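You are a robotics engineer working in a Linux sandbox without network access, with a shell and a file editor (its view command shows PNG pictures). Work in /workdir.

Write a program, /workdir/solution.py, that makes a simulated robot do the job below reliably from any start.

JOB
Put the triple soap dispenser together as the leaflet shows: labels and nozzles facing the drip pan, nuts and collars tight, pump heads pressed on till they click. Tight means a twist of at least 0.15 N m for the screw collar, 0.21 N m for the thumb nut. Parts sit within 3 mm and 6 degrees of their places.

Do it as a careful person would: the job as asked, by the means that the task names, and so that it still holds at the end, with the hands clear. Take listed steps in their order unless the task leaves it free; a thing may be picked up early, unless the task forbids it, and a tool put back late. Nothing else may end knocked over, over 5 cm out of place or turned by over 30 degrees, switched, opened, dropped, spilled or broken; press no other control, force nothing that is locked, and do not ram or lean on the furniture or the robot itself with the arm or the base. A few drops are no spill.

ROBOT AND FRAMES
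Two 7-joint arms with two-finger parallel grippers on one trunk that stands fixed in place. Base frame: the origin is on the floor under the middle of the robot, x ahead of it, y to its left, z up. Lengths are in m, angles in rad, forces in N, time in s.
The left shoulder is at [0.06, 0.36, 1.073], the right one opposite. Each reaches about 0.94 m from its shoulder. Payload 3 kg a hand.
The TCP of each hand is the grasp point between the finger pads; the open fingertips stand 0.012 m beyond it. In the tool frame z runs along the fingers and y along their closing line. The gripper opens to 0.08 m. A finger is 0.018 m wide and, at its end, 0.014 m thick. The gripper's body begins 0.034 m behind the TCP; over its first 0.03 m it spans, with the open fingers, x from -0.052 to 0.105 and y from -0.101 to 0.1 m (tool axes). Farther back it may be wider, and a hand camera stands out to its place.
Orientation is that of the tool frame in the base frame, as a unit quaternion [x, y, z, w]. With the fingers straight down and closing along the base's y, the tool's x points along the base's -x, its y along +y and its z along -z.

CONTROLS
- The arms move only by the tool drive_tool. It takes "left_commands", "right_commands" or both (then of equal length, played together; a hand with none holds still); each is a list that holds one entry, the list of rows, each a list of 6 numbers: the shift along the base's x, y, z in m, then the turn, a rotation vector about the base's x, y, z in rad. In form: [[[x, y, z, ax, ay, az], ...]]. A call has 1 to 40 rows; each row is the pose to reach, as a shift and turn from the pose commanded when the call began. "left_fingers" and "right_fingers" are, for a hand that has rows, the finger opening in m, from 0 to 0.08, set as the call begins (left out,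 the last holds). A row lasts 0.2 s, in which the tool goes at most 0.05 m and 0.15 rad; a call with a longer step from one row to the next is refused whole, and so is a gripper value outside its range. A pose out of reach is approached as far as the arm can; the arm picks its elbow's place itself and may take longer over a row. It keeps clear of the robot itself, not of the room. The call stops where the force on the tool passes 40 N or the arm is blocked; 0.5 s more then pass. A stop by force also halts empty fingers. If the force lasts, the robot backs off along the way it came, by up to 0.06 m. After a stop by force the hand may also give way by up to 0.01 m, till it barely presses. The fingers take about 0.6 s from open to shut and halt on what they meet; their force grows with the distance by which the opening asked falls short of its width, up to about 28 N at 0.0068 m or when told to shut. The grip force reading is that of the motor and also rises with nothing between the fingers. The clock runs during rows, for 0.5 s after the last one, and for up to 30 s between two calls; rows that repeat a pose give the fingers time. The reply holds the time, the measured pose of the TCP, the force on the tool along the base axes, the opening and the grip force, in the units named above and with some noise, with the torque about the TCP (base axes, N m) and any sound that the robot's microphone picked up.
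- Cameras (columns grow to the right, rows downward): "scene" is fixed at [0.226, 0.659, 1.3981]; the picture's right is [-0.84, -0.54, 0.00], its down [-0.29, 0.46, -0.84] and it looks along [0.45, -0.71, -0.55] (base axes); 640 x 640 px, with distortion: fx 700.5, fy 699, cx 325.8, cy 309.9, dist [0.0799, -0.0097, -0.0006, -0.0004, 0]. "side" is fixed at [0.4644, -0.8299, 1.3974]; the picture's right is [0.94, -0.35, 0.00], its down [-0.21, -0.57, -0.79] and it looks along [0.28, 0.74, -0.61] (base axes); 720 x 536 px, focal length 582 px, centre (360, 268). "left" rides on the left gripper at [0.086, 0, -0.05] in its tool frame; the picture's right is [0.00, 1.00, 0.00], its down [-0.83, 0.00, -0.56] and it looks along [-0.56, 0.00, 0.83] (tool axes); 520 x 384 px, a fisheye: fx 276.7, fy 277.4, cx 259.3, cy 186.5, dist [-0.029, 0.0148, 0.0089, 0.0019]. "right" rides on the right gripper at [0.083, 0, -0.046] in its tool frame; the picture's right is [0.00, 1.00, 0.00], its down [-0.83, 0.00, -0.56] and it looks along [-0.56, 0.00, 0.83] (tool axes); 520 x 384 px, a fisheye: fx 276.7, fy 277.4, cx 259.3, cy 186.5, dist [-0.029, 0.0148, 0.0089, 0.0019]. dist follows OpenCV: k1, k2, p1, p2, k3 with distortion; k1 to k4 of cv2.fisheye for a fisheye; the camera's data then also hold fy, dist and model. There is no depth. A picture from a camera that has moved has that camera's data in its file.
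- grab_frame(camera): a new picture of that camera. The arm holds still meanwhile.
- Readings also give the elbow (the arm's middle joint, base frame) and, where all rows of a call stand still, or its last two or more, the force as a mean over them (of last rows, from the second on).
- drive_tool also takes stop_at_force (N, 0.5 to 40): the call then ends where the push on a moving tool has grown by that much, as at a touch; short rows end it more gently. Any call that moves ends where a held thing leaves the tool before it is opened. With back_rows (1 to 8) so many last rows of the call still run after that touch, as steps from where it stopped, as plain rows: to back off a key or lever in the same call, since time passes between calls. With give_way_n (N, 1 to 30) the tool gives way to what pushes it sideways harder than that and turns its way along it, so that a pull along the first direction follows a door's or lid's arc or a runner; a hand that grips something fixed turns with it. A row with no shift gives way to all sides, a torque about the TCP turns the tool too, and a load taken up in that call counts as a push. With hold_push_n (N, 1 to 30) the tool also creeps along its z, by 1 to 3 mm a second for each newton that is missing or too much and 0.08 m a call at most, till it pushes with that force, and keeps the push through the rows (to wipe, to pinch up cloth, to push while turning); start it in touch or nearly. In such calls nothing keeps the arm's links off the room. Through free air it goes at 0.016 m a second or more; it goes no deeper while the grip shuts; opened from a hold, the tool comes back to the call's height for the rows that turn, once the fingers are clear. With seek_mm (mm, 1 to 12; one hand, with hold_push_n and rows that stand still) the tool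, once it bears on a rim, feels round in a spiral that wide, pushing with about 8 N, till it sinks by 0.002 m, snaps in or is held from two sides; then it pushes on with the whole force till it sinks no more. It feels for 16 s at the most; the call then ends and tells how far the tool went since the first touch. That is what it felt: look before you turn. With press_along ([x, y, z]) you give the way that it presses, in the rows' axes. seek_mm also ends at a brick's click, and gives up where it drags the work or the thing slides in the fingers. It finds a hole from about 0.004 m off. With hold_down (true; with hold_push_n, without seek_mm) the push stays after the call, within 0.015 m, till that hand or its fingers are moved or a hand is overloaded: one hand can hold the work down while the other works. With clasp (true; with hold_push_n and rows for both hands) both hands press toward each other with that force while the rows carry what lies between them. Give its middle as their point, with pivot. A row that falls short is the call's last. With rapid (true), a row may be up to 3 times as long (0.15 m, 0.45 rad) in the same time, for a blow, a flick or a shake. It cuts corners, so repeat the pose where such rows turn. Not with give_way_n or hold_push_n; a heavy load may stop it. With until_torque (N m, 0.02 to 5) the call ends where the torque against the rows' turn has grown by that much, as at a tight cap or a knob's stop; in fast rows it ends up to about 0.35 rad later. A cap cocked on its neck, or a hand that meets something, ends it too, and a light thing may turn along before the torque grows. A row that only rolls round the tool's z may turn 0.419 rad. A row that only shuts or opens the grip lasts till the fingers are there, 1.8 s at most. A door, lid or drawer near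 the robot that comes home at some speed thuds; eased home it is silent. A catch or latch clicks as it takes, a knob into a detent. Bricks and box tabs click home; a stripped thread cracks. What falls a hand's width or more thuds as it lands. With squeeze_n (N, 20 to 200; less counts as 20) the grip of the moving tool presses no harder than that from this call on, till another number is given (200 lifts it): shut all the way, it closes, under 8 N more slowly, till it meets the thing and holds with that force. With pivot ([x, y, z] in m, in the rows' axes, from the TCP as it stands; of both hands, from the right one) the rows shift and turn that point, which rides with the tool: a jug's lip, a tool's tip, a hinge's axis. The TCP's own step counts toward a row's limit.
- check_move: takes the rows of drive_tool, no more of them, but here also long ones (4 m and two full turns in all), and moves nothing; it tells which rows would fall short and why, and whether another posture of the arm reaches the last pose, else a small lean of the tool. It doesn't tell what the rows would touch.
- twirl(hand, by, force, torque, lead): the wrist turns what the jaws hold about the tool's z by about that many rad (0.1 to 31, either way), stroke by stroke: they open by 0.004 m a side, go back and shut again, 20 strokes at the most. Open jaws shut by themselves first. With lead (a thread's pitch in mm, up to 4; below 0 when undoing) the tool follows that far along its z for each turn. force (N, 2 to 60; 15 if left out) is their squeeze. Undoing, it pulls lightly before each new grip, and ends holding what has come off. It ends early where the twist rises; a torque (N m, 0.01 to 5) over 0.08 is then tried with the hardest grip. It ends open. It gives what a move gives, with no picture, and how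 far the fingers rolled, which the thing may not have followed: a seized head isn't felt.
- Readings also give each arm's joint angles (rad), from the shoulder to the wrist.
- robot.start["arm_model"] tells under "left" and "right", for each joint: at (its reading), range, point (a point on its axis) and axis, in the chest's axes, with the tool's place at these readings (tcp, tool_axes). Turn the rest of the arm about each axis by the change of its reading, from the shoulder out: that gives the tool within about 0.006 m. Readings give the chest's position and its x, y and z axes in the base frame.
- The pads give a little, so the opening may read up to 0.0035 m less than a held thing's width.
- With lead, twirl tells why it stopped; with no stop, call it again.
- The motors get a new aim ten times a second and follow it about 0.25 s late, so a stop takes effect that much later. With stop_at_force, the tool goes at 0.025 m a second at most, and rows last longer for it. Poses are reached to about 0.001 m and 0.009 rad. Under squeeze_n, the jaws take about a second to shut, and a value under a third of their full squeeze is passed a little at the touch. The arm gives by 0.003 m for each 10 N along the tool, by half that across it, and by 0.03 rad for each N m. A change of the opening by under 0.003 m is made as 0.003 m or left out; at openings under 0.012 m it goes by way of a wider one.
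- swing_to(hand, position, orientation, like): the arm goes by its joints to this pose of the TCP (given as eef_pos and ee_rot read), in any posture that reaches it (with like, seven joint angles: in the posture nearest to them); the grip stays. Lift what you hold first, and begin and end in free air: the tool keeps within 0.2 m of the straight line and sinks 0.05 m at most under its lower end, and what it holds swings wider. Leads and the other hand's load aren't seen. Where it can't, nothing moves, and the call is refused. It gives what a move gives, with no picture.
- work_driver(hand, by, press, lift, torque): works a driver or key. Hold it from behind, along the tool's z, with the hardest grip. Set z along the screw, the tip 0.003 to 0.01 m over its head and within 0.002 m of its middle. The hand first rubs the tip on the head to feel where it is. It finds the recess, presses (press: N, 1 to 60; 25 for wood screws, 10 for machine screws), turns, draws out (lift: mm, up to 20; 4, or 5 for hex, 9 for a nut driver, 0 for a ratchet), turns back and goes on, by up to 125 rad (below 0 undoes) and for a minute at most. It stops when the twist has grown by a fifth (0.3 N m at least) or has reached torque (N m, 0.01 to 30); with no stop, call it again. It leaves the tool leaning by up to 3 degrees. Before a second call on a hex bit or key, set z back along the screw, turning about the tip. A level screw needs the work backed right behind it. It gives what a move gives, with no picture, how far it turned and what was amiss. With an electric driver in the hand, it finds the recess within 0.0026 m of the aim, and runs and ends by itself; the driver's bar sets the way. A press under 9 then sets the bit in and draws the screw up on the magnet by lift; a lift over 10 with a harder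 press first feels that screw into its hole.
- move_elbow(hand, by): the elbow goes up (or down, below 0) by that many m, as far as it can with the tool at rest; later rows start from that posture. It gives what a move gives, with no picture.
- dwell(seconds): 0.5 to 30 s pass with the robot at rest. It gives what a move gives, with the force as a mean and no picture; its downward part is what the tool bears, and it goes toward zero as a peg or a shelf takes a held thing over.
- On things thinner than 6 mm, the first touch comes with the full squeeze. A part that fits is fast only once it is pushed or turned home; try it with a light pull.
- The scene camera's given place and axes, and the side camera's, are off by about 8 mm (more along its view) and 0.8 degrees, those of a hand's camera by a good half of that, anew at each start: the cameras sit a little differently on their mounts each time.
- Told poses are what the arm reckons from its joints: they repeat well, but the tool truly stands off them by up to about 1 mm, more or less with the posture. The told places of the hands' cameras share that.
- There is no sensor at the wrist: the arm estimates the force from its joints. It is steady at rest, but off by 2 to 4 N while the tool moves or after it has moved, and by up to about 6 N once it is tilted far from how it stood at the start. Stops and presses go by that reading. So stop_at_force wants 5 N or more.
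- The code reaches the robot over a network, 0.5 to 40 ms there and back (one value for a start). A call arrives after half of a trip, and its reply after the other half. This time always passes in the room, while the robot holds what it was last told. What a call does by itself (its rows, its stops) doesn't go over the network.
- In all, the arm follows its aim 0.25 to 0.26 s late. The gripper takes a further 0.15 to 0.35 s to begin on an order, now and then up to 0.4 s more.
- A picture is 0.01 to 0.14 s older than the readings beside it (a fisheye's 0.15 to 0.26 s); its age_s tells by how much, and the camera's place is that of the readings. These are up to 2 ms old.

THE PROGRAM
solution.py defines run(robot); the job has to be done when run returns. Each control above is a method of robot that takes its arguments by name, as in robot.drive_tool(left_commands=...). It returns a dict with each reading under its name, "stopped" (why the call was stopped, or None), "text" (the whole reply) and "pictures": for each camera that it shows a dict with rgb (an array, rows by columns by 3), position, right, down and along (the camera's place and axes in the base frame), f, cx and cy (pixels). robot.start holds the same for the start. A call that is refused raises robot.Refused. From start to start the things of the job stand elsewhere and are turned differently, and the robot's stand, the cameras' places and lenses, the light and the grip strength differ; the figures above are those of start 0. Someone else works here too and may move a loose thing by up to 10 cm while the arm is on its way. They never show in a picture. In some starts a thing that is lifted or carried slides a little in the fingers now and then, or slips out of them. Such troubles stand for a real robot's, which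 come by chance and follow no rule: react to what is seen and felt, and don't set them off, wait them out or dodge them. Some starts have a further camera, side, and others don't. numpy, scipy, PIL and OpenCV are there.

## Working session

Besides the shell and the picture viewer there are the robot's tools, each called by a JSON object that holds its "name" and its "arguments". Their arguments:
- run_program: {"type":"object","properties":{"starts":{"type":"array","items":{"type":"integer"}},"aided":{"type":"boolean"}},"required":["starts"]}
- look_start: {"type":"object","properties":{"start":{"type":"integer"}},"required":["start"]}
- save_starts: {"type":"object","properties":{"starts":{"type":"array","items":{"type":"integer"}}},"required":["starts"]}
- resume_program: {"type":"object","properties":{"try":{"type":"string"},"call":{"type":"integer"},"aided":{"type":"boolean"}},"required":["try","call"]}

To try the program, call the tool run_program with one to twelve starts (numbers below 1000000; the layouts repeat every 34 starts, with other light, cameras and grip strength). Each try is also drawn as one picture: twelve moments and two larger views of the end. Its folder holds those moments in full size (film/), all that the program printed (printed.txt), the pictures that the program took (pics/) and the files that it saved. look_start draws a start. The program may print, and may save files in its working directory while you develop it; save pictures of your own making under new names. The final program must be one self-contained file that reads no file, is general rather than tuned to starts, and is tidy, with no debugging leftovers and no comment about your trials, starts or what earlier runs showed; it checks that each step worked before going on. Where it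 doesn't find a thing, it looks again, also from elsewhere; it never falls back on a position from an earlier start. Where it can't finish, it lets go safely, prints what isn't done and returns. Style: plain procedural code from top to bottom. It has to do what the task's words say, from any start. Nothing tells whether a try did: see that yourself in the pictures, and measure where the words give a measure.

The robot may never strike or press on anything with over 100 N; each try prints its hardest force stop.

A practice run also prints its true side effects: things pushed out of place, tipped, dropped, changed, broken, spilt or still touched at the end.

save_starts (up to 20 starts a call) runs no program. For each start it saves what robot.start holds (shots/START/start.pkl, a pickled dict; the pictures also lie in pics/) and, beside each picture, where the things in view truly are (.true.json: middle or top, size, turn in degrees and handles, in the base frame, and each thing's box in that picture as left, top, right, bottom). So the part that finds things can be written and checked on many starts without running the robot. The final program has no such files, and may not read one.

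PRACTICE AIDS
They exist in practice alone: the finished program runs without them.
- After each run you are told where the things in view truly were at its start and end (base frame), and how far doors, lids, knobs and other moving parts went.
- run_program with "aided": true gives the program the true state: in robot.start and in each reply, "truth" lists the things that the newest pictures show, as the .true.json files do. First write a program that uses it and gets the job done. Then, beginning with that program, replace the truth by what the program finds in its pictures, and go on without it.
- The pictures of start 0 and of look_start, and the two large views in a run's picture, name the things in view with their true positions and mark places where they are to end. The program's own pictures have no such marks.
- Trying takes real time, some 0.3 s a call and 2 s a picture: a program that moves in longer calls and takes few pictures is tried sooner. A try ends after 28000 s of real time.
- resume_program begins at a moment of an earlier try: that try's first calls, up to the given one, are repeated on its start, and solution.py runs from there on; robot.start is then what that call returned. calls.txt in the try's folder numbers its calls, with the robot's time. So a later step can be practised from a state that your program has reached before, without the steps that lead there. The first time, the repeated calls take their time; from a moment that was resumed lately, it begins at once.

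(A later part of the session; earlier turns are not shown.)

```bash
cd /workdir && cat src/h_act.py
```

```text
# ---------------------------------------------------------------- handling parts

# How far above its seat a part may stop and still be in it, and by what shifts along the tool's x and y and turns to try again if it isn't.
SEAT_PLAY = {'pan': 0.0022, 'grate': 0.0035, 'flask': 0.007, 'bar': 0.006, 'nut': 0.004, 'pump': 0.005, 'collar': 0.004, 'head': 0.004}
RETRY_TURN = {'pan': 0.01, 'grate': 0.008, 'flask': 0.035, 'bar': 0.005}
RETRIES = [(0, 0, 0), (0.002, 0, 1), (0, 0.002, -1), (-0.002, 0, 1.5), (0, -0.002, -1.5)]
# The twist to screw to, and the thread's pitch in mm.
THREADS = {'nut': (0.29, 1.25), 'collar': (0.22, 3)}
# The longest turn of the fingers on a collar that keeps them off the nozzles.
STROKE = 0.9
# How far a part goes down from its seat when it is made fast.
TRAVEL = {'nut': 0.007, 'collar': 0.006, 'head': 0.006}
# Below this opening there is nothing between the fingers.
EMPTY = 0.0003


def set_fingers(hand, width):
    return move(hand, *[state['aim'][hand]] * 5, fingers=width)


def jog(hand, rows, **options):
    """Drives the hand by rows that count from the pose last commanded, for moves in touch with something."""
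    reply = call('drive_tool', **{hand + '_commands': [np.array(rows, float).tolist()]}, **options)
    forget_aim(hand)
    return reply


def roll(hand, angle):
    """Turns the hand about the vertical, counterclockwise from above. Returns why it was stopped, or None."""
    return jog(hand, np.outer(np.linspace(0, angle, 2 + int(abs(angle) / 0.05))[1:], (0, 0, 0, 0, 0, 1)))['stopped']


def ease(hand):
    """Gives way until the load is off the arm."""
    for _ in range(5):
        force = np.array(state['readings'][hand + '_ft_force'])
        if np.linalg.norm(force) < 6:
            break
        jog(hand, [[*force * (0.00015, 0.00015, 0.0003), 0, 0, 0]])


def push(hand, rows, **options):
    """Pushes straight down with a set force and then takes the load off the arm. Returns the push's reply."""
    reply = jog(hand, np.zeros((rows, 6)), press_along=[0, 0, -1], **options)
    ease(hand)
    return reply


def confirm(part, views, spread=0.003):
    """Refits a part in pictures from close by. Raises a mishap if it isn't where it was."""
    trial, others = dict(part), scenery(part)
    tilt = 0.08 if part['kind'] == 'head' else 0.005
    share = refit(trial, views, others, (spread, spread, 0.0005 if len(views) == 1 else spread, tilt, tilt, 0.04))
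    colour = coloured_share(trial, views, others)
    note('confirm', part['name'], share, colour, edge_evidence(trial, views, others), 1000 * (middle(trial) - middle(part)), against_truth(trial))  # DEV
    unsure = share < 0.3 or np.linalg.norm(middle(trial) - middle(part)) > 0.01
    if share < 0.2 or unsure and not part['doubted'] or colour < 0.3 and edge_evidence(trial, views, others) < 0.18:
        part.update(lost=True, doubted=True)
        raise Mishap('the %s is not where it was' % part['name'])
    part['pose'] = trial['pose']
    if part['kind'] == 'flask':
        read_label(part, views)
        if gap(trial['pose'], part['pose'])[1] > 0.1:
            raise Mishap('the label is on another side')


def grip_pose(part, grip, planned):
    """The hand's pose for a grip on the part as it now lies; a round part's own turn doesn't count."""
    tool = part['pose'] @ grip['tool']
    return pose(tool[:3, 3], planned[:3, :3]) if part['kind'] in ROUND else tool


def reach_for(hand, part, grip, way):
    """Brings the open fingers around a part, looking at it on the way."""
    back = (way['hover'] - way['tool'])[:3, 3]
    use(hand)
    travel(hand, shifted(grip_pose(part, grip, way['tool']), back), fingers=grip['open'])
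    confirm(part, [look(hand)])
    tool = grip_pose(part, grip, way['tool'])
    state['retreat'] = back
    move(hand, shifted(tool, 0.9 * back), step=0.02)
    if move(hand, tool, step=0.02, stop_at_force=8) and gap(tool_pose(hand), tool)[0] > 0.002:
        part['lost'] = True
        raise bump(hand, 'the fingers met something on their way to the %s' % part['name'])
    confirm(part, [look(hand)], 0.0015)
    tool = grip_pose(part, grip, tool)
    if gap(tool, tool_pose(hand))[0] > 0.0008:
        move(hand, tool, step=0.01, stop_at_force=8)


def take_hold(hand, part, grip):
    """Shuts the fingers on the part and returns its pose in the hand."""
    set_fingers(hand, 0)
    note('gripped', part['name'], opening(hand), grip['width'], state['readings'][hand + '_grip_force'], state['readings'][hand + '_ft_force'])  # DEV
    if abs(opening(hand) - grip['width']) > 0.0035 or opening(hand) < EMPTY:
        state['setbacks'].append((hand, tool_pose(hand)))
        if opening(hand) > EMPTY:
            set_fingers(hand, min(0.08, opening(hand) + 0.01))
        part.update(lost=True, fallen=True)
        raise Mishap('the fingers did not close on the %s' % part['name'])
    error = np.linalg.inv(tool_pose(hand)) @ part['pose'] @ grip['tool']
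    turned = Rotation.from_matrix(error[:3, :3]).as_rotvec()
    return nudged(np.eye(4), np.r_[error[:3, 3] * (1, 0, 1), turned * (0, 1, 1)]) @ np.linalg.inv(grip['tool'])


def check_hold(plan, stopped):
    """Raises a mishap if the part has left the fingers."""
    if opening(plan['hand']) < max(EMPTY, plan['grip']['width'] - 0.015) or 'left the tool' in (stopped or ''):
        plan['part'].update(pose=tool_pose(plan['hand']) @ plan['held'], lost=True, fallen=True)
        state['carrying'] = None
        raise Slip('the %s slipped out of the fingers' % plan['part']['name'])
    return stopped


def carry(plan, *targets, **options):
    """Moves the hand that holds a part; nothing but a wanted touch may stop it."""
    stopped = check_hold(plan, move(plan['hand'], *targets, **options))
    if stopped and 'stop_at_force' not in options:
        raise bump(plan['hand'], stopped)
    return stopped


def refit_held(plan):
    """Looks whether the part has slid in the fingers."""
    view = look(plan['hand'])
    part = dict(plan['part'], pose=view['tool'] @ plan['held'])
    share = refit(part, [view], [], (0.0015, 0.0006, 0.003, 0.012, 0.04, 0.03), view['tool'])
    fitted = np.linalg.inv(view['tool']) @ part['pose']
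    change = fitted @ np.linalg.inv(plan['held'])  # DEV
    note('held', part['name'], share, 1000 * change[:3, 3], np.degrees(Rotation.from_matrix(change[:3, :3]).as_rotvec()), against_truth(part), view['width'])  # DEV
    if share > 0.25:
        plan['held'] = fitted


def feel_into_seat(plan, place):
    """Feels around with the held part while it keeps sinking toward its seat; this may drag the base."""
    hand, kind = plan['hand'], plan['part']['kind']
    state['base doubted'] = True
    height = (tool_pose(hand) @ plan['held'] - place)[2, 3]
    for _ in range(4):
        check_hold(plan, push(hand, 3, hold_push_n=8, seek_mm=3 if kind == 'pan' else 4)['stopped'])
        miss = (tool_pose(hand) @ plan['held'] - place)[:3, 3]
        note('sought', kind, 1000 * miss)  # DEV
        if miss[2] < SEAT_PLAY[kind] or miss[2] > height - 0.0015 or np.linalg.norm(miss[:2]) > 0.005:
            break
        height = miss[2]


def put_down(plan, place, way, snug):
    """Carries the held part to a place and lowers it until it bears. Tells whether it went all the way."""
    hand, part, kind = plan['hand'], plan['part'], plan['part']['kind']
    rise = (way['lifted'] - way['tool'])[2, 3] + 0.002

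    def tool_at(height, aside=(0, 0), yaw=0):
        return shifted(turned_about(place, place[:3, 3], turn(UP, yaw)), (*aside, height)) @ np.linalg.inv(plan['held'])

    def miss():
        return (tool_pose(hand) @ plan['held'] - place)[:3, 3]

    above = shifted(tool_at(0), (way['out'] - way['tool'])[:3, 3])
    pass_over(hand, above, opening(hand), obstacles(part), lambda corner: carry(plan, corner, step=0.03), apply(plan['held'], SKIN[kind]))
    found, across = None, unit(above[:2, 1])
    # Feeling around swivels a head in the fingers, so it is first tried without.
    for may_feel, (x, y, turns) in itertools.product((False, True) if kind == 'head' else (True,), RETRIES):
        refit_held(plan)
        aside = x * across[::-1] * (-1, 1) + y * across if found is None else found
        yaw = turns * RETRY_TURN.get(kind, 0) * (found is None)
        carry(plan, tool_at(rise, aside, yaw), step=0.015, stop_at_force=8)
        carry(plan, tool_at(-0.005, aside, yaw), step=0.004, stop_at_force=6)
        note('lowered', part['name'], 1000 * miss()[2], bool(state['readings']['stopped']), 1000 * np.array(aside))  # DEV
        if not snug:
            return miss()[2] < 0.012
        first = miss()[2]
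        if may_feel and (0.0012 if kind == 'pan' else SEAT_PLAY[kind]) < first < rise + 0.004:
            feel_into_seat(plan, place)
        astray = np.linalg.norm(miss()[:2]) > 0.008
        if abs(miss()[2]) < SEAT_PLAY[kind] and not astray:
            if kind in ('pan', 'grate') and np.linalg.norm(miss()[:2]) > 0.0015:
                carry(plan, tool_at(miss()[2] + 0.0005), step=0.002, stop_at_force=6)
            return True
        tipped = tool_pose(hand)[:3, :3] @ tool_at(0)[:3, :3].T
        found = miss()[:2] - 0.0012 * unit(tipped[2, :2]) if first - miss()[2] > 0.002 and found is None else None
        carry(plan, shifted(tool_pose(hand), (rise - miss()[2]) * UP), step=0.01)
        if astray:
            break
        carry(plan, tool_at(rise + 0.004), step=0.01)
    return False


def let_go(plan, way):
    hand = plan['hand']
    set_fingers(hand, plan['grip']['release'])
    state['carrying'] = None
    move(hand, shifted(tool_pose(hand), (way['hover'] - way['tool'])[:3, 3]), step=0.015)


def transfer(plan):
    """Carries out a planned transfer; a part that can't get to its goal is put back. Looks where it has ended."""
    hand, part, goal, way = plan['hand'], plan['part'], plan['goal'], plan['pick']
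    note('PLAN', part['name'], hand, plan['cost'], 'spare' if goal['spare'] else 'seat', way['tool'][:3, 2:].T, plan['place']['tool'][:3, 2:].T, plan['grip']['width'])  # DEV
    place = shifted(goal['pose'], use(hand))
    reach_for(hand, part, plan['grip'], way)
    plan['held'] = take_hold(hand, part, plan['grip'])
    gripped, mounted = tool_pose(hand), part['mounted']
    part.update(mounted=False, fast=False, haunts=[part['pose'], place])
    state.update(retreat=None, carrying=plan)
    try:
        carry(plan, *[shifted(gripped, (way[corner] - way['tool'])[:3, 3]) for corner in ('lifted', 'out')], step=0.015)
        if not put_down(plan, place, plan['place'], not goal['spare']):
            raise Mishap('the %s did not go into its seat' % part['name'])
        way, mounted = plan['place'], not goal['spare']
    except Slip:
        raise
    except Mishap as mishap:
        note('MISHAP', str(mishap))  # DEV
        state['setbacks'].append((hand, plan['place']['tool']))
        state['base doubted'] = True
        place = part['pose']
        carry(plan, shifted(tool_pose(hand), 0.04 * UP), step=0.01, stop_at_force=15)
        put_down(plan, place, way, part['kind'] == 'pump')
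    swung = [tool_pose(hand) @ pose(rotation=turn((0, 1, 0), angle)) @ plan['held'] for angle in (0.85, -0.85, 0.45, -0.45)]
    let_go(plan, way)
    state['leeway'] = 1.0
    part.update(pose=place, doubted=False, mounted=mounted, haunts=swung * (part['kind'] == 'head'))
    confirm(part, check_base(part) if mounted and state['base doubted'] else [look(hand)], 0.0015)
    part['haunts'] = []


def recover(mishap):
    """Gets the hand empty and clear after a mishap; what it still holds is lowered until it bears."""
    note('MISHAP', str(mishap))  # DEV
    hand, plan = state['hand'], state['carrying']
    if plan:
        move(hand, shifted(tool_pose(hand), (TABLE_HEIGHT - tool_pose(hand)[2, 3]) * UP), step=0.01, stop_at_force=7)
        plan['part'].update(pose=tool_pose(hand) @ plan['held'], lost=True, fallen=True)
        let_go(plan, dict(tool=np.eye(4), hover=pose(0.06 * UP)))
    elif state['retreat'] is not None:
        move(hand, shifted(tool_pose(hand), state['retreat']), step=0.015)
    elif tool_pose(hand)[2, 3] < TABLE_HEIGHT + 0.22:
        move(hand, raised(hand, tool_pose(hand), tool_pose(hand)[2, 3] + 0.03), step=0.015)
    state['retreat'] = None


def persist(step, *arguments, tries=8):
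    """Repeats a step until it gives a result, and recovers from mishaps on the way."""
    trouble = None
    for _ in range(tries):
        try:
            if state['base doubted']:
                check_base()
            for part in state['parts']:
                if part['lost'] and not part['missing']:
                    locate(part)
            result = step(*arguments)
            if result:
                return result
        except Mishap as mishap:
            trouble = mishap
            recover(mishap)
    raise trouble or Mishap('it took too many tries')


def not_seen(name):
    """The mishap of needing a part that hasn't been found, after which it is looked for again."""
    for part in parts_named(name):
        part['missing'] = False
    return Mishap('the %s is nowhere to be seen' % name)


def no_way(parts):
    """The mishap of finding no grip, after which the parts are looked at again and closer fits are allowed."""
    for part in parts:
        part['lost'] = True
    state['leeway'] = min(1.3, state['leeway'] + 0.1)
    return Mishap('there is no way to move the ' + parts[0]['name'])


def sits_at(part, support, offset):
    """Whether the part is in its seat at that offset from the support, loose or made fast."""
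    kind = part['kind']
    goal = min(goals_at(kind, support, offset), key=lambda goal: gap(part['pose'], goal['pose'])[1])
    error = np.linalg.inv(goal['pose']) @ part['pose']
    if part['fast']:
        return np.linalg.norm(error[:3, 3]) < 0.02
    upright = error[2, 2] > (0.96 if kind in (*ROUND, 'head') else 0.996)
    facing = kind in ROUND or abs(np.arctan2(error[1, 0], error[0, 0])) < 0.075
    centred = np.linalg.norm(error[:2, 3]) < (0.0025 if kind == 'grate' else 0.004)
    return upright and facing and centred and -0.012 < error[2, 3] < SEAT_PLAY[kind]


def fill_seat(name, support, offset):
    """Takes the next step toward having a part of that name fast in its seat. Returns the part once it is."""
    parts = [part for part in parts_named(name) if not part['lost'] and not part['done']]
    for part in parts:
        if sits_at(part, support, offset):
            part['mounted'] = True
            if name in TRAVEL:
                make_fast(part, support, offset)
            part['done'] = True
            return part
    if not parts:
        raise not_seen(name)
    if name in POCKETS:
        look_for_label(parts[0])
    plans = [plan_move(part, goals_at(part['kind'], support, offset)) for part in parts if part['mounted'] or not any(p['mounted'] for p in parts)]
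    plan = min(filter(None, plans), key=lambda plan: plan['cost'], default=None) or next(filter(None, map(plan_clearing, parts)), None)
    if plan is None:
        raise no_way(parts)
    transfer(plan)
    return None


def install(name, support, offset):
    return persist(fill_seat, name, support, offset, tries=20)


def bring_bar_forward():
    """The bar lies behind the base, where the flasks would shut it in."""
    bar, = parts_named('bar')
    if bar['lost']:
        raise not_seen('bar')
    if apply(np.linalg.inv(state['base']['pose']), middle(bar))[0] < 0.02:
        return True
    plan = plan_parking(bar)
    if plan is None:
        raise no_way([bar])
    transfer(plan)
    return False


def from_above(part, grip, yaws=np.radians(range(0, 360, 30))):
    """The hand and the way for an upright grip on a seated part, at one of the yaws from the base's."""
    things, choices = obstacles(part), []
    for hand, yaw in itertools.product(HANDS, yaws):
        tool = pose(apply(part['pose'], grip['tool'][:3, 3]), state['base']['pose'][:3, :3] @ downward(yaw))
        stroke = np.array([tool, tool @ pose(rotation=turn(UP, STROKE))])
        cost = strain(hand, stroke).max() + 0.3 * (hand != state['hand']) + 0.05 * abs(wrist_roll(hand, stroke)).max()
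        choices.append((cost + tightness(hand, tool, grip['open'], things), hand, tool))
    _, hand, tool = min(choices, key=lambda choice: choice[0])
    return hand, dict(tool=tool, hover=shifted(tool, 0.06 * UP))


def upright_grip(kind, higher):
    return dict(GRIPS[kind][0], tool=shifted(GRIPS[kind][0]['tool'], higher * UP))


def come_down_on(part, grip, yaw):
    """Brings the open fingers around a part that is fast in its seat. Returns the hand and its pose."""
    hand, way = from_above(part, grip, (yaw, yaw + np.pi))
    tool = shifted(way['tool'], use(hand))
    travel(hand, shifted(tool, 0.06 * UP), fingers=grip['open'])
    state['retreat'] = 0.06 * UP
    if move(hand, tool, step=0.02, stop_at_force=8) and gap(tool_pose(hand), tool)[0] > 0.002:
        raise bump(hand, 'the fingers met something on their way to the %s' % part['name'])
    return hand, tool


def lift_off(hand):
    move(hand, shifted(tool_pose(hand), 0.06 * UP), step=0.02)
    state['retreat'] = None


def firm_up(hand, tool, grip):
    """Turns a nut or a collar on in short strokes from that pose until it no longer follows the fingers. Tells whether it is tight.

    The fingers then ride up its knurls and spread. A stroke in which the hand was jolted doesn't count."""
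    for _ in range(9):
        move(hand, tool, angle_step=0.3, fingers=grip['open'])
        set_fingers(hand, 0)
        ease(hand)
        widths, jolted = [opening(hand)], False
        note('F shut', widths[0], state['readings'][hand + '_ft_force'], state['readings'][hand + '_ft_torque'][2], twist_truth(tool))  # DEV
        while len(widths) <= 10 and widths[-1] < min(widths) + 0.0005 and not jolted:
            jolted = roll(hand, -STROKE / 10)
            widths.append(opening(hand))
            note('F', widths[-1], state['readings'][hand + '_ft_torque'][2], twist_truth(tool))  # DEV
        jolted = [jolted, roll(hand, 0.04), set_fingers(hand, grip['open'])]
        note('F open', any(jolted), twist_truth(tool))  # DEV
        if abs(widths[0] - grip['width']) > 0.0035:
            break
        if widths[-1] >= min(widths) + 0.0005 and not any(jolted):
            return True
    return False


def tighten(part):
    """Screws a nut or a collar down. Tells whether it has become tight."""
    kind = part['kind']
    torque, lead = THREADS[kind]
    grip = upright_grip(kind, 0.0015)
    hand, way = from_above(part, grip)
    reach_for(hand, part, grip, way)
    start, sunk = state['aim'][hand], 0.0
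    part['fast'] = state['base doubted'] = True
    for _ in range(6):
        reply = call('twirl', hand=hand, by=10, torque=torque, lead=lead)
        forget_aim(hand)
        sunk = min(TRAVEL[kind], sunk + reply['fingers rolled'] * lead / (2000 * np.pi))
        note('twirl', kind, (reply['stopped'] or '')[-16:], reply['fingers rolled'], 1000 * (tool_pose(hand) - start)[:3, 3])  # DEV
        if reply['stopped']:
            break
        move(hand, shifted(start, -sunk * UP), angle_step=0.4)
    tight = firm_up(hand, shifted(start, -sunk * UP), grip)
    lift_off(hand)
    return tight


def heard_snap(reply):
    return 'snap' in reply['text'] or 'click' in reply['text']


def press_home(head, seat):
    """Presses a pump head down from the height of its seat, harder if need be. Tells whether it has snapped on."""
    loose = dict(head, pose=shifted(head['pose'], (seat - head['pose'][2, 3]) * UP))
    hand, way = from_above(loose, dict(tool=pose((0, 0, 0.02 + FINGERTIP)), open=0))
    tool = shifted(way['tool'], use(hand))
    travel(hand, shifted(tool, 0.03 * UP), fingers=0)
    move(hand, shifted(tool, -0.01 * UP), step=0.004, stop_at_force=6)
    snapped = any(heard_snap(push(hand, 12, hold_push_n=force)) for force in (24, 30))
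    if not snapped:
        move(hand, shifted(tool, -0.022 * UP), step=0.002)
        snapped = heard_snap(state['readings'])
        push(hand, 3, hold_push_n=5)
    sunk = (tool - tool_pose(hand))[2, 3]
    note('press', snapped, 1000 * sunk)  # DEV
    lift_off(hand)
    head['fast'] |= snapped or 0.0045 < sunk < 0.009
    return head['fast']


def make_fast(part, support, offset):
    """Screws or presses a seated part home, and looks whether it has gone all the way down."""
    kind = part['kind']
    home = press_home(part, support['pose'][2, 3] + offset[2]) if kind == 'head' else tighten(part)
    part['pose'] = shifted(part['pose'], (support['pose'][2, 3] + offset[2] - TRAVEL[kind] * part['fast'] - part['pose'][2, 3]) * UP)
    confirm(part, check_base(part), 0.002)
    height = part['pose'][2, 3] - support['pose'][2, 3] - offset[2] + TRAVEL[kind]
    note('home', kind, home, 1000 * height)  # DEV
    if not home or height > 0.0035:
        raise Mishap('the %s has not gone home' % kind)


def finish_off(head, collar):
    """Takes the next step toward a tight collar under a nozzle that faces the pan. Returns whether both are so.

    Handling a head can work its collar loose, and tightening the collar can turn the head."""
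    if head['lost']:
        raise not_seen('head')
    facing = state['base']['pose'][:3, :3].T @ head['pose'][:3, 0]
    askew = np.arctan2(facing[1], facing[0])
    note('finish', np.degrees(askew), collar['done'], against_truth(head))  # DEV
    head['done'] = abs(askew) < 0.06
    if head['done'] and collar['done']:
        return True
    collar['done'] = False
    if head['done']:
        grip = upright_grip('collar', 0.006)
        hand, tool = come_down_on(dict(collar, pose=shifted(collar['pose'], (head['pose'] - collar['pose'])[:3, 3] * (0.5, 0.5, 0))), grip, STROKE / 2)
        collar['done'] = firm_up(hand, tool, grip)
    else:
        grip = upright_grip('head', 0)
        hand, tool = come_down_on(head, grip, askew)
        set_fingers(hand, 0)
        ease(hand)
        roll(hand, -askew)
        set_fingers(hand, grip['open'])
        head['pose'] = turned_about(head['pose'], head['pose'][:3, 3], turn(UP, -askew))
    lift_off(hand)
    confirm(head, check_base(head), 0.002)
    return False
```

```bash
cd /workdir && cat src/a_head.py src/b_move.py src/f_plan.py src/z_main.py src/zz_dev.py
```

```text
"""Assembles the triple soap dispenser with two arms, guided by the hand cameras."""
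import functools
import itertools

import cv2
import numpy as np
from scipy.optimize import least_squares
from scipy.spatial.transform import Rotation

HANDS = ('left', 'right')
SHOULDER = {'left': np.array([0.06, 0.36, 1.073]), 'right': np.array([0.06, -0.36, 1.073])}
SIDE = {'left': 1, 'right': -1}
LONGEST_STRETCH = 0.714
UP = np.array([0.0, 0.0, 1.0])

state = {}


# ---------------------------------------------------------------- poses

def turn(axis, angle):
    return Rotation.from_rotvec(np.asarray(axis, float) * angle).as_matrix()


def pose(position=(0, 0, 0), rotation=None):
    matrix = np.eye(4)
    matrix[:3, 3] = position
    if rotation is not None:
        matrix[:3, :3] = rotation
    return matrix


def shifted(matrix, shift):
    return pose(shift) @ matrix


def nudged(matrix, step):
    """The pose after a shift and a turn, both given in its own axes."""
    return matrix @ pose(step[:3], Rotation.from_rotvec(step[3:]).as_matrix())


def apply(matrix, points):
    return points @ matrix[:3, :3].T + matrix[:3, 3]


def gap(a, b):
    """Distance and angle between two poses."""
    cosine = (np.trace(a[:3, :3].T @ b[:3, :3]) - 1) / 2
    return np.linalg.norm(a[:3, 3] - b[:3, 3]), np.arccos(np.clip(cosine, -1, 1))


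def unit(vectors):
    return vectors / (np.linalg.norm(vectors, axis=-1, keepdims=True) + 1e-12)


def swing(one, other):
    """The shortest turn that takes one direction to the other."""
    axis = np.cross(one, other)
    return turn(unit(axis), np.arctan2(np.linalg.norm(axis), one @ other))


def downward(yaw=0.0, lean=0.0):
    """Tool axes with the fingers down; at yaw 0 the camera is on the robot's side, and lean lowers it."""
    return turn(UP, yaw) @ turn((0, 1, 0), -lean) @ np.diag([-1.0, 1.0, -1.0])


# ---------------------------------------------------------------- arms

class Mishap(Exception):
    """A step did not go as planned."""


class Slip(Mishap):
    """The part has left the fingers."""


def call(control, **arguments):
    try:
        reply = getattr(state['robot'], control)(**arguments)
    except state['robot'].Refused as refusal:
        raise Mishap(str(refusal)) from refusal
    state['readings'].update(reply)
    return reply


def tool_pose(hand):
    readings = state['readings']
    return pose(readings[hand + '_eef_pos'], Rotation.from_quat(readings[hand + '_ee_rot']).as_matrix())


def opening(hand):
    return state['readings'][hand + '_width']


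def wrist_point(hand, tools):
    """Where the forearm ends when the hand is at these poses."""
    along = tools[..., :3, 2]
    flange = tools[..., :3, 3] - 0.207 * along
    inward = SHOULDER[hand] - flange
    return flange + 0.088 * unit(inward - along * np.sum(inward * along, axis=-1, keepdims=True))


def wrist_roll(hand, tools):
    """The last joint's angle, about, counted from the middle of its range."""
    seen = np.einsum('...ij,...i->...j', tools[..., :3, :3], SHOULDER[hand] - tools[..., :3, 3])
    angle = np.arctan2(seen[..., 1], seen[..., 0]) + SIDE[hand] * np.pi / 4
    return (angle + np.pi) % (2 * np.pi) - np.pi


def stretch(hand, tools):
    return np.linalg.norm(wrist_point(hand, tools) - SHOULDER[hand], axis=-1)


def wrist_bend(hand, tools):
    """How far the hand stays from lining up with the forearm, where the wrist would flip, while it leans over to these poses."""
    reach = wrist_point(hand, tools) - SHOULDER[hand]
    length = np.linalg.norm(reach, axis=-1, keepdims=True)
    slope = np.arccos(np.minimum(1, (length ** 2 + 0.0476) / (0.786 * length))) + 0.21 - np.arcsin(reach[..., 2:] / length)
    forearm, lean = unit(reach[..., :2]) * np.cos(slope), tools[..., :2, 2]
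    along = np.sum(forearm * lean, axis=-1, keepdims=True) / (np.sum(lean ** 2, axis=-1, keepdims=True) + 1e-9)
    return np.linalg.norm(forearm - np.clip(along, 0, 1) * lean, axis=-1)


def in_reach(hand, tools):
    return (stretch(hand, tools) < LONGEST_STRETCH) & (abs(wrist_roll(hand, tools)) < 2.7)


def between(hand, start, end, step, angle_step=0.14):
    """Poses on the straight way from start to end; the wrist rolls the way its range allows."""
    tilt = Rotation.from_matrix(swing(start[:3, 2], end[:3, 2])).as_rotvec()
    rest = (turn(tilt, 1) @ start[:3, :3]).T @ end[:3, :3]
    roll = np.arctan2(rest[1, 0], rest[0, 0])
    roll += 2 * np.pi * round((wrist_roll(hand, start) - wrist_roll(hand, end) - roll) / (2 * np.pi))
    count = int(max(1, np.ceil(gap(start, end)[0] / step), np.ceil(np.hypot(roll, np.linalg.norm(tilt)) / angle_step)))
    return [pose(start[:3, 3] + part * (end[:3, 3] - start[:3, 3]),
                 turn(tilt, part) @ start[:3, :3] @ turn(UP, roll * part))
            for part in np.arange(1, count + 1) / count]


def as_rows(start, poses):
    return [[*map(float, p[:3, 3] - start[:3, 3]),
             *map(float, Rotation.from_matrix(p[:3, :3] @ start[:3, :3].T).as_rotvec())] for p in poses]


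def forget_aim(hand):
    """After a touch the commanded pose is unknown; it is learnt again from the next free moves."""
    state['aim'][hand] = tool_pose(hand)
    state['free moves'][hand] = 0


def move(hand, *targets, step=0.045, angle_step=0.14, fingers=None, **options):
    """Drives the hand through the targets. Returns why it was stopped, or None."""
    poses = []
    for start, end in zip((state['aim'][hand], *targets), targets):
        poses += between(hand, start, end, step, angle_step)
    if fingers is not None:
        options[hand + '_fingers'] = float(fingers)
    for first in range(0, len(poses), 20):
        chunk = poses[first:first + 20]
        reply = call('drive_tool', **{hand + '_commands': [as_rows(state['aim'][hand], chunk)]}, **options)
        state['aim'][hand] = chunk[-1]
        if reply['stopped']:
            forget_aim(hand)
            return reply['stopped']
    state['free moves'][hand] += 1
    miss = np.linalg.inv(targets[-1]) @ tool_pose(hand)
    trust = 1.0 if gap(np.eye(4), miss)[0] > 0.002 else max(0.25, 1 / state['free moves'][hand])
    state['aim'][hand] = nudged(targets[-1], trust * np.r_[miss[:3, 3], Rotation.from_matrix(miss[:3, :3]).as_rotvec()])
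    return None



# ---------------------------------------------------------------- keeping clear

HAND_SKIN = surface_points(HAND_SOLIDS, 0.008)
WRIST_SKIN = 0.06 * unit(surface_points(np.array([box(1, 1, 1)]), 0.5))
NEAR = 0.02


@functools.cache
def finger_skin(width):
    return surface_points(finger_solids(width), 0.004)


def room_around(points, things):
    """The distance of each point from the nearest thing, up to NEAR."""
    room = np.full(len(points), NEAR)
    low, high = points.min(0) - NEAR, points.max(0) + NEAR
    for thing in things:
        solids, place = SHAPES[thing['kind']]['solids'], thing['pose']
        centres, halves = apply(place, solids[:, :3]), solids[:, 3:6] @ abs(place[:3, :3].T)
        near = ((centres + halves > low) & (centres - halves < high)).all(1)
        for solid, centre, half in zip(solids[near], centres[near], halves[near]):
            close = np.flatnonzero(abs(points[:, 2] - centre[2]) < half[2] + NEAR)
            close = close[(abs(points[close, :2] - centre[:2]) < half[:2] + NEAR).all(1)]
            if len(close):
                local = (points[close] - place[:3, 3]) @ place[:3, :3]
                room[close] = np.minimum(room[close], distance_to(solid[None], local))
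    return room


def tightness(hand, tool, width, things, load=None):
    """From 0, where the hand and its load have plenty of room, to 1 and more, where they would touch something."""
    fingers = apply(tool, finger_skin(round(width, 3)))
    body = np.vstack([apply(tool, HAND_SKIN), wrist_point(hand, tool) + WRIST_SKIN])
    room = room_around(np.vstack([fingers, body] + ([] if load is None else [apply(tool, load)])), things)
    fingers, body, carried = np.split(room, [len(fingers), len(fingers) + len(body)])
    return max(0, (0.006 - fingers.min()) / 0.005, (0.016 - body.min()) / 0.014, (0.006 - carried.min(initial=1)) / 0.005) / state['leeway']


def is_clear(hand, poses, width, things, load=None, limit=1.0):
    return all(tightness(hand, tool, width, things, load) < limit for tool in poses)


def along_line(tool, shift):
    count = int(np.ceil(np.linalg.norm(shift) / 0.012))
    return [shifted(tool, shift * (i + 1) / count) for i in range(count)]


def way_out(hand, tool, width, things, load=None, length=0.06):
    """A pose with free air above it to which the hand can draw back from this one, or None."""
    back = -tool[:3, 2]
    directions = [UP] if back[2] > 0.999 else [back, UP, unit(UP + back)] if load is None else [UP, unit(UP + back), back]
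    for shift in [length * direction for direction in directions] + [0.09 * back]:
        poses = along_line(tool, shift)
        if in_reach(hand, poses[-1]) and is_clear(hand, poses + along_line(poses[-1], 0.07 * UP), width, things, load):
            return poses[-1]
    return None


def drawn_in(hand, tool):
    """The pose, moved toward the shoulder as far as the arm needs."""
    for _ in range(60):
        if stretch(hand, tool) < LONGEST_STRETCH - 0.008:
            break
        tool = shifted(tool, 0.004 * unit((SHOULDER[hand] - tool[:3, 3]) * (1, 1, 0)))
    return tool


def raised(hand, tool, height):
    return drawn_in(hand, shifted(tool, (height - tool[2, 3]) * UP)) if height > tool[2, 3] else tool


def route(hand, start, end, width, things, load=None):
    """The corners of a way from start to end that passes over everything with room to spare.

    A hand that leans far at either end comes upright on the way, which keeps the wrist from flipping."""
    stops = [start, end]
    if max(start[2, 2], end[2, 2]) > -0.87:
        straight = between(hand, start, end, 0.03)
        halfway = straight[len(straight) // 2]
        stops.insert(1, drawn_in(hand, pose(halfway[:3, 3], swing(halfway[:3, 2], -UP) @ halfway[:3, :3])))
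    height = min(start[2, 3], end[2, 3]) if load is not None else TABLE_HEIGHT + 0.18
    while height < 1.2:
        corners = [raised(hand, tool, height) for tool in stops]
        poses = [tool for leg in zip(corners, corners[1:]) for tool in between(hand, *leg, 0.012, 0.07)]
        if is_clear(hand, corners[:1] + poses, width, things, load, 0.01):
            break
        height += 0.02
    return [raised(hand, tool, height + 0.015) for tool in stops] + [end]


# ---------------------------------------------------------------- ways to grip

ROUND = ('nut', 'collar', 'pump')


def grips_at(point, width, yaws, leans, cost=0.0, backs=(0,), spare=0.014, top=UP, rough=False):
    """Grips on a part in its own frame, from the side that is on top; the fingers lean about the line along which they close.

    A rough grip only serves to bring the part to a spare place."""
    return [dict(tool=pose(point, swing(UP, unit(np.array(top))) @ downward(*np.radians([yaw, lean]))) @ pose((0, 0, -back)), width=width,
                 open=min(0.08, max(0.018, width + spare)), release=max(0.013, width + 0.008), cost=cost + 40 * back, rough=rough)
            for yaw in yaws for lean in leans for back in backs]


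def make_grips():
    around, both = range(0, 360, 15), (0, 12, -12, 24, -24, 35, -35)
    steep, level, under = (45, -45, 57, -57), (90, -90), (135, -135, 147, -147, 180)
    grips = {
        'flask': grips_at((0, 0, 0.1085), 0.0255, around, both)
        + grips_at((0, 0, 0.1075), 0.0255, around, steep + (80, -80), 0.3, (0, 0.005))
        + grips_at((0, 0, 0.082), 0.048, range(0, 360, 90), steep, backs=(0.008, 0.014))
        + [grip for z in (0.02, 0.045, 0.07)
           for grip in grips_at((0, 0, z), 0.048, range(0, 360, 90), (90, -90, 110, -110), 6 * abs(z - 0.045), (0.008,))]
        + [grip for z in (0.012, 0.025) for grip in grips_at((0, 0, z), 0.048, range(0, 360, 90), (125, -125, 140, -140), 0.3, (0.008,))],
        'pump': grips_at((0, 0, 0.0165), 0.0135, around, both + steep, backs=(0, 0.004, 0.007))
        + grips_at((0, 0, -0.014), 0.0145, (0, 180), level + (70, -70, 110, -110), 0.2, (0.004, 0.007))
        + grips_at((0, 0, 0.0015), 0.003, (90, 270), both + steep, backs=(0.021,), top=(1, 0, 0), rough=True),
        'collar': grips_at((0, 0, 0.015), 0.0353, around, both + steep, backs=(0, 0.003))
        + grips_at((0, 0, 0.0085), 0.0353, (0, 180), level) + grips_at((0, 0, 0.002), 0.0353, around, under, backs=(0, 0.003))
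        + grips_at((0, 0, 0.0085), 0.017, (90, 270), both + steep, 0.3, (0, 0.005), top=(1, 0, 0), rough=True),
        'nut': grips_at((0, 0, 0.015), 0.0273, around, both + steep, backs=(0, 0.003)) + grips_at((0, 0, 0.014), 0.0273, (0, 180), steep, backs=(0.006,))
        + grips_at((0, 0, 0.012), 0.0273, (0, 180), level, backs=(0.001,)) + grips_at((0, 0, 0.004), 0.0273, around, under, backs=(0.003, 0.006))
        + grips_at((0, 0, 0.0087), 0.0175, (90, 270), both + steep, 0.3, (0.002, 0.006), top=(1, 0, 0), rough=True),
        'head': grips_at((0, 0, 0.015), 0.0233, [a + b for a in (0, 180) for b in (0, 15, -15, 28, -28)], both + steep, backs=(0, 0.003, 0.007, 0.01))
        + [grip for y in (0, 0.004, -0.004)
           for grip in grips_at((-0.02, y, 0.015), 0.0628, (90, 270), both + steep + (18, -18, 30, -30), 0.1 + 100 * abs(y), (0, 0.003, 0.006))]
        + [grip for x in (-0.026, -0.04) for grip in grips_at((x, 0, 0.019), 0.0084, (0, 180), both + steep, 0.4, (0, 0.005))]
        + [grip for y in (0, 0.003, -0.003, 0.006, -0.006) for z, leans in ((0.016, steep + level), (0.009, under))
           for grip in grips_at((-0.02, y, z), 0.0628, (85, 95, 265, 275), leans, 0.3, (0.007, 0.009, 0.011))]
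        + [grip for y in (0, 0.004, -0.004)
           for grip in grips_at((-0.0195, y, 0.018), 0.0628, (90, 270), both + steep, 0.3, (0.003, 0.006), top=(0.22, 0, 1), rough=True)]
        + [grip for side in (1, -1)
           for grip in grips_at((0, 0, 0.0098), 0.0195, (0, 180), both + steep, 0.3, (0.004, 0.008), top=(0, side, 0), rough=True)],
        'grate': grips_at((0, 0, 0.028), 0.0052, (90, 270), both),
        'pan': [grip for x in (-0.0235, 0.0235) for y in (0, 0.025, -0.025)
                for grip in grips_at((x, y, 0.019), 0.0023, (90, 270), both[:5], 8 * abs(y), spare=0.02)],
        'bar': [grip for y in (0, 0.035, -0.035) for grip in grips_at((0, y, 0.006), 0.0438, (90, 270), both, 3 * abs(y), (0, 0.007))]
        + [grip for y, width, cost in ((0.035, 0.0406, 0.3), (0.1147, 0.06, 1.5)) for side in (1, -1)
           for grip in grips_at((0, side * y, 0.008), width, (0, 180), (0, 6, -6, 12, -12, 18, -18, -23, -26, -30), cost, spare=0.0154, rough=True)]}
    for kind in ('collar', 'nut', 'head'):
        grips[kind] += [dict(grip, open=grip['width'] + 0.006, release=grip['width'] + 0.006, cost=grip['cost'] + 0.4) for grip in grips[kind]]
    for kind in ('flask', 'pump', 'collar', 'nut', 'head', 'grate'):
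        grips[kind] = [grip for grip in grips[kind] if distance_to(
            SHAPES[kind]['solids'], apply(grip['tool'], np.vstack([finger_skin(grip['release']), HAND_SKIN[HAND_SKIN[:, 2] > -0.05]]))).min() > 0.001]
    return grips


GRIPS = make_grips()


def strain(hand, tools):
    """How awkward poses are for the arm: the lean, and the nearness to its limits. Infinite out of reach."""
    lean = np.arccos(np.clip(-tools[..., 2, 2], -1, 1))
    bend = wrist_bend(hand, tools)
    cost = (lean + 10 * np.maximum(0, stretch(hand, tools) - 0.685) + 0.3 * np.maximum(0, abs(wrist_roll(hand, tools)) - 2)
            + 3 * np.maximum(0, 0.4 - bend))
    return np.where(in_reach(hand, tools) & (lean < 1.05) & (bend > 0.2), cost, np.inf)


def plan_grip(hand, tool, grip, part, things, pull):
    """How to reach a grip and lift the part out with it, or None if something is in the way."""
    tight = tightness(hand, tool, grip['open'], things)
    if tight >= 1:
        return None
    lifted = shifted(tool, pull * UP)
    load = apply(np.linalg.inv(grip['tool']), SKIN[part['kind']])
    if not in_reach(hand, lifted) or not is_clear(hand, [tool] + along_line(tool, pull * UP), grip['width'], things):
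        return None
    hover, out = way_out(hand, tool, grip['open'], things), way_out(hand, lifted, grip['width'], things, load, 0.024)
    return None if hover is None or out is None else dict(tool=tool, hover=hover, lifted=lifted, out=out, cost=0.5 * tight)


def free_height(part):
    """How far the part has to rise to come free of what is around it."""
    skin, things = apply(part['pose'], SKIN[part['kind']]), obstacles(part)
    return next((height for height in np.arange(0.008, 0.13, 0.002)
                 if all(room_around(skin + (height + more) * UP, things).min() > 0.0006 for more in (-0.003, 0.002, 0.007, 0.012))), 0.13)


def grip_strains(kind, places):
    """The strain for each hand, each of the part's places and each grip; poses that have failed count extra."""
    tools = np.array(places)[:, None] @ np.array([grip['tool'] for grip in GRIPS[kind]])
    costs = np.array([strain(hand, tools) for hand in HANDS])
    for hand, failed in state['setbacks']:
        nearness = np.linalg.norm((tools - failed)[..., :3, :] * (1, 1, 1, 25), axis=(-2, -1))
        costs[HANDS.index(hand)] += 0.5 * np.maximum(0, 1 - nearness)
    return costs


def plan_transfer(part, goals, known, budget=3.0):
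    """The best hand and grip for taking a part to one of the goals, or None. Known keeps the grips looked into so far."""
    things, grips = obstacles(part), GRIPS[part['kind']]
    costs = (grip_strains(part['kind'], [part['pose']]) + grip_strains(part['kind'], [goal['pose'] for goal in goals])
             + [grip['cost'] for grip in grips] + [[goal['cost']] for goal in goals])

    def look_into(hand, place, grip):
        tool = place @ grip['tool']
        key = hand, grip['open'], (tool.round(4) + 0).tobytes()
        if key not in known:
            rise = known.setdefault(place[:3, 2:].round(4).tobytes(), [])
            rise[:] = rise or [free_height(dict(part, pose=place))]
            known[key] = plan_grip(hand, tool, grip, part, things, rise[0])
        return known[key]

    best = dict(cost=budget)
    for h, g, i in zip(*np.unravel_index(np.argsort(costs, axis=None), costs.shape)):
        hand, goal, grip, cost = HANDS[h], goals[g], grips[i], costs[h, g, i]
        if cost > best['cost'] - 0.1:
            break
        pick = (goal['spare'] or not grip['rough']) and look_into(hand, part['pose'], grip)
        place = pick and cost + pick['cost'] < best['cost'] and look_into(hand, goal['pose'], dict(grip, open=grip['release']))
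        if place and cost + pick['cost'] + place['cost'] < best['cost']:
            best = dict(cost=cost + pick['cost'] + place['cost'], part=part, hand=hand, grip=grip, goal=goal, pick=pick, place=place)
    return best if 'hand' in best else None


def spare_places(part):
    """Free places where the part can be set down, upright or as it lies, to be gripped anew."""
    kind, mat = part['kind'], state['mat']['pose']
    rotations = [] if kind == 'pump' else [np.eye(3)]
    if part['pose'][2, 2] < (0.99 if kind == 'head' else 0.7):
        rotations.append(part['pose'][:3, :3])
    if part['pose'][2, 2] < -0.7:
        rotations += [rest_rotation(rest) for rest in TUMBLES.get(kind, [])[:-1]]
    spots = [*itertools.product([-0.15], np.arange(-0.13, 0.34, 0.035)), *itertools.product((-0.07, 0.0), (0.22, 0.27, 0.32)),
             *itertools.product((-0.15, -0.08), (-0.46, 0.46)), *itertools.product([-0.182], (-0.3, 0.06, 0.13, 0.2, 0.3))]
    things, places = scenery(part), []
    for rotation, (x, y), yaw in itertools.product(rotations, spots, range(0, 360, 180 if kind in ('pan', 'grate') else 45)):
        place = mat @ pose((x, y, 0), turn(UP, np.radians(yaw)) @ rotation) @ pose(-SHAPES[kind]['solids'][0, :3])
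        skin = apply(place, SKIN[kind])
        ground = ground_height(skin)
        lift = (ground[0] - skin[:, 2].min()) * UP
        if np.ptp(ground) == 0 and room_around(skin[::3] + lift, things).min() > 0.008:
            places.append(shifted(place, lift))
    return places


def plan_parking(bar):
    """How to take the bar from behind the base, if possible onto the supports that the grate has left. None if there is no way."""
    choices = [[state['mat']['pose'] @ pose((-0.163, y, 0.01), turn(UP, np.radians(yaw))) for yaw in yaws]
               for y, yaws in ((-0.099, (-7, 173)), (-0.033, (0, 180)))] + [spare_places(bar)]
    known = {}
    for places in choices:
        goals = [dict(pose=place, spare=True, cost=0) for place in places if room_around(apply(place, SKIN['bar']), known_parts(bar)).min() > 0.002]
        plan = goals and plan_transfer(bar, goals, known, 5.5)
        if plan:
            return plan
    return None


def plan_detour(part, goals, known, budget):
    """The first of the transfers that take a part to one of the goals by way of spare places, or None."""
    kind = part['kind']
    places = [place for place in spare_places(part) if gap(place, part['pose'])[0] > 0.01 or gap(place, part['pose'])[1] > 0.5]
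    if not places:
        return None
    goals = goals + [dict(pose=place, spare=True, cost=1.2 * (2 - place[2, 2])) for place in places if place[2, 2] > part['pose'][2, 2] + 0.4]
    last = grip_strains(kind, [goal['pose'] for goal in goals]) + [[goal['cost']] for goal in goals]
    least = (grip_strains(kind, places) + last.min(1, keepdims=True)).min((0, 2))
    stops = [dict(pose=place, spare=True, cost=cost + 0.3 * gap(place, goals[0]['pose'])[0]) for place, cost in zip(places, least)]
    best = None
    for _ in range(8):
        plan = plan_transfer(part, stops, known, best['cost'] if best else budget)
        if plan is None:
            break
        onward = plan_transfer(dict(part, pose=plan['goal']['pose']), goals, known, 5.5)
        plan['cost'] += (onward['cost'] if onward else 7) - plan['goal']['cost']
        plan['goal']['cost'] = np.inf
        if plan['cost'] < (best['cost'] if best else budget):
            best = plan
    return best


def plan_move(part, goals):
    """How to take the part to one of the goals, directly or by a detour. None if there is no way."""
    known = {}
    direct = plan_transfer(part, goals, known)
    detour = (direct is None or direct['cost'] > 1.5) and plan_detour(part, goals, known, direct['cost'] - 0.7 if direct else 11)
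    return dict(detour, cost=detour['cost'] + 0.7) if detour else direct


def plan_clearing(part):
    """How to take the nearest loose thing out of the way of a part that can't be gripped, or None."""
    def distance(other):
        return np.linalg.norm(middle(other) - middle(part))

    for other in sorted(known_parts(part), key=distance):
        if not other['mounted'] and other['kind'] not in ('pump', 'bar') and distance(other) < 0.13:
            places = [place for place in spare_places(other) if distance(dict(other, pose=place)) > 0.16]
            plan = places and plan_transfer(other, [dict(pose=place, spare=True, cost=gap(place, other['pose'])[0]) for place in places], {}, 4)
            if plan:
                return plan
    return None


def goals_at(kind, support, offset):
    """The poses, all equally right, in which a part sits at that offset from its support."""
    step = 15 if kind in ROUND else 360 if kind in ('flask', 'head') else 180
    level = state['base']['pose'][:3, :3]
    return [dict(pose=pose(support['pose'][:3, 3] + level @ offset, level @ turn(UP, np.radians(yaw))), spare=False, cost=0)
            for yaw in range(0, 360, step)]


# ---------------------------------------------------------------- the job

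def get_ready():
    move('right', PARKED['right'], fingers=0.08)
    for hand in HANDS:
        get_bearings(hand)
    for hand in HANDS[::-1]:
        persist(touch_down, hand)
    state['base doubted'] = True


def assemble():
    base = state['base']
    pan = install('pan', base, (-0.062, 0, 0.012))
    install('grate', pan, (0, 0, 0.004))
    persist(bring_bar_forward)
    flasks = [install(name, base, (0, y, 0.012)) for name, y in reversed(POCKETS.items())]
    install('bar', base, (0, 0, 0.104))
    for y in POSTS:
        install('nut', base, (0, y, 0.1175))
    pumps = [install('pump', flask, (0, 0, 0.116)) for flask in reversed(flasks)]
    collars = [install('collar', pump, (0, 0, -0.0065)) for pump in reversed(pumps)]
    heads = [install('head', pump, (0, 0, 0.024)) for pump in pumps]
    for collar in collars:
        collar['done'] = False
    for head, collar in zip(reversed(heads), collars):
        persist(finish_off, head, collar)


def stand_back():
    hand = state['hand']
    move(hand, raised(hand, tool_pose(hand), PARKED[hand][2, 3]), PARKED[hand])


def run(robot):
    names = [*POCKETS, 'bar', 'pan', *['collar'] * 3, *['pump'] * 3, 'grate', *['head'] * 3, *['nut'] * 2]
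    parts = [dict(number=number, name=name, kind='flask' if name in POCKETS else name, side='left' if number < 8 else 'right',
                  pose=None, haunts=[], lost=True, missing=False, fallen=False, doubted=False, mounted=False, fast=False, done=False)
             for number, name in enumerate(names)]
    state.update({'robot': robot, 'readings': dict(robot.start), 'aim': {}, 'free moves': {}, 'hand': 'left', 'retreat': None, 'carrying': None,
                  'mount': {hand: np.zeros(6) for hand in HANDS}, 'bias': {hand: np.zeros(3) for hand in HANDS},
                  'mat colour': {}, 'mat': dict(kind='mat', pose=None), 'base': dict(kind='base', pose=None),
                  'base doubted': False, 'tangled': False, 'leeway': 1.0, 'parts': parts, 'setbacks': [], 'random': np.random.default_rng(0)})
    for hand in HANDS:
        forget_aim(hand)
    try:
        get_ready()
        assemble()
    except Mishap as mishap:
        print('Stopped because %s. Not done: %s.' % (mishap, ', '.join(part['name'] for part in parts if not part['done'])))
    stand_back()


# ---- DEV
import time as _time, pickle as _pickle, traceback as _tb
_RESUME = None
def _resumed(): assemble(); stand_back()
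_NAME = {'pan': 'drip pan', 'grate': 'drip grate', 'bar': 'lock bar', 'nut': 'thumb nut', 'pump': 'dip tube pump', 'collar': 'screw collar', 'head': 'pump head'}
_MID = {'flask': (0, 0, .058), 'pump': (0, 0, -.035), 'bar': (0, 0, .003), 'pan': (0, 0, .009), 'grate': (0, 0, .014), 'collar': (0, 0, .0085), 'head': (-.02, 0, .01), 'nut': (0, 0, .0085)}
_D = {'n': 0, 'truth': [], 'views': []}
def _f(a):
    if isinstance(a, (float, np.floating)): return '%.4g' % a if abs(a) < .1 else '%.2f' % a
    if isinstance(a, np.ndarray) or isinstance(a, list) and a and isinstance(a[0], (float, int)):
        a = np.array(a, float).ravel(); return '[' + ' '.join(('%.4f' if abs(a).max() < .05 else '%.3f' if abs(a).max() <= 1.1 and len(a) != 3 else '%.1f' if abs(a).max() > 1.1 else '%.3f') % x for x in a) + ']'
    return str(a)
def note(*a):
    line = '%d t%.0f ' % (_D['n'], state['readings']['t']) + ' '.join(map(_f, a))
    with open('log.txt', 'a') as f: f.write(line + '\n')
    if a[0] == 'MISHAP' and a[1] != _D.get('last'): print(line[:80]); _D['last'] = a[1]
def against_truth(p):
    T = [t for t in _D['truth'] if t['name'] == _NAME.get(p['name'], p['name'] + ' flask')]
    if not T: return ''
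    c = apply(p['pose'], np.array(_MID[p['kind']])); t = min(T, key=lambda t: np.linalg.norm(c - t['centre']))
    yaw = (np.degrees(np.arctan2(p['pose'][1, 0], p['pose'][0, 0])) - t['yaw'] - 90 + 180) % 360 - 180
    return 'TRUTH(err %s tilt %.0f/%d%s)' % (_f(1000 * (c - t['centre']) + 1e-9).replace('000', ''), np.degrees(np.arccos(min(1, p['pose'][2, 2]))), t['tilt'], '' if p['kind'] in ROUND else ' dyaw %.0f' % yaw)
class _Spy:
    def __init__(s, r): s.r = r; s.start = r.start; s.Refused = r.Refused
    def __getattr__(s, k):
        def f(**kw):
            r = getattr(s.r, k)(**kw); _D['n'] += 1
            if r.get('truth'): _D['truth'] = r['truth']['things'] if isinstance(r['truth'], dict) else r['truth']
            if 'heard' in r.get('text', ''): note('HEARD', k, r['text'][r['text'].index('heard'):][:60].replace('\n', ' '))
            if r.get('stopped') and 'changed by as much' not in r['stopped']: note('STOP', k, r['stopped'])
            return r
        return f
_look = look
def look(hand):
    v = _look(hand)
    _D['views'].append(dict(n=_D['n'], view={k: v[k] for k in v if k not in ('rgb', 'smooth', 'field')}, truth=_D['truth'], state=_pickle.dumps({k: state[k] for k in state if k not in ('robot', 'readings')})))
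    return v
_run = run
def run(robot):
    t0 = _time.time()
    try:
        if _RESUME:
            r = robot.dwell(seconds=0.5); n = min(_RESUME, key=lambda n: abs(_RESUME[n][0] - r['t'])); _D['n'] = n + 1
            state.update(_pickle.loads(_RESUME[n][1]), robot=_Spy(robot), readings=dict(r)); _resumed()
        else: _run(_Spy(robot))
    except Exception: print(_tb.format_exc()[-900:]); note('CRASH', _tb.format_exc())
    _pickle.dump(_D['views'], open('views.pkl', 'wb'))
    print('seated', sum(p['done'] for p in state['parts']), 'calls', _D['n'], 'real %.0f' % (_time.time() - t0))
def twist_truth(tool):
    T = [t for t in _D['truth'] if np.linalg.norm(np.array(t['centre'][:2]) - tool[:2, 3]) < 0.025 and t['centre'][2] > 0.8 and 'bar' not in t['name']]
    return ' '.join('%s%.0f' % (t['name'].split()[-1][0], t['yaw']) for t in sorted(T, key=lambda t: t['name'].split()[-1]))
```

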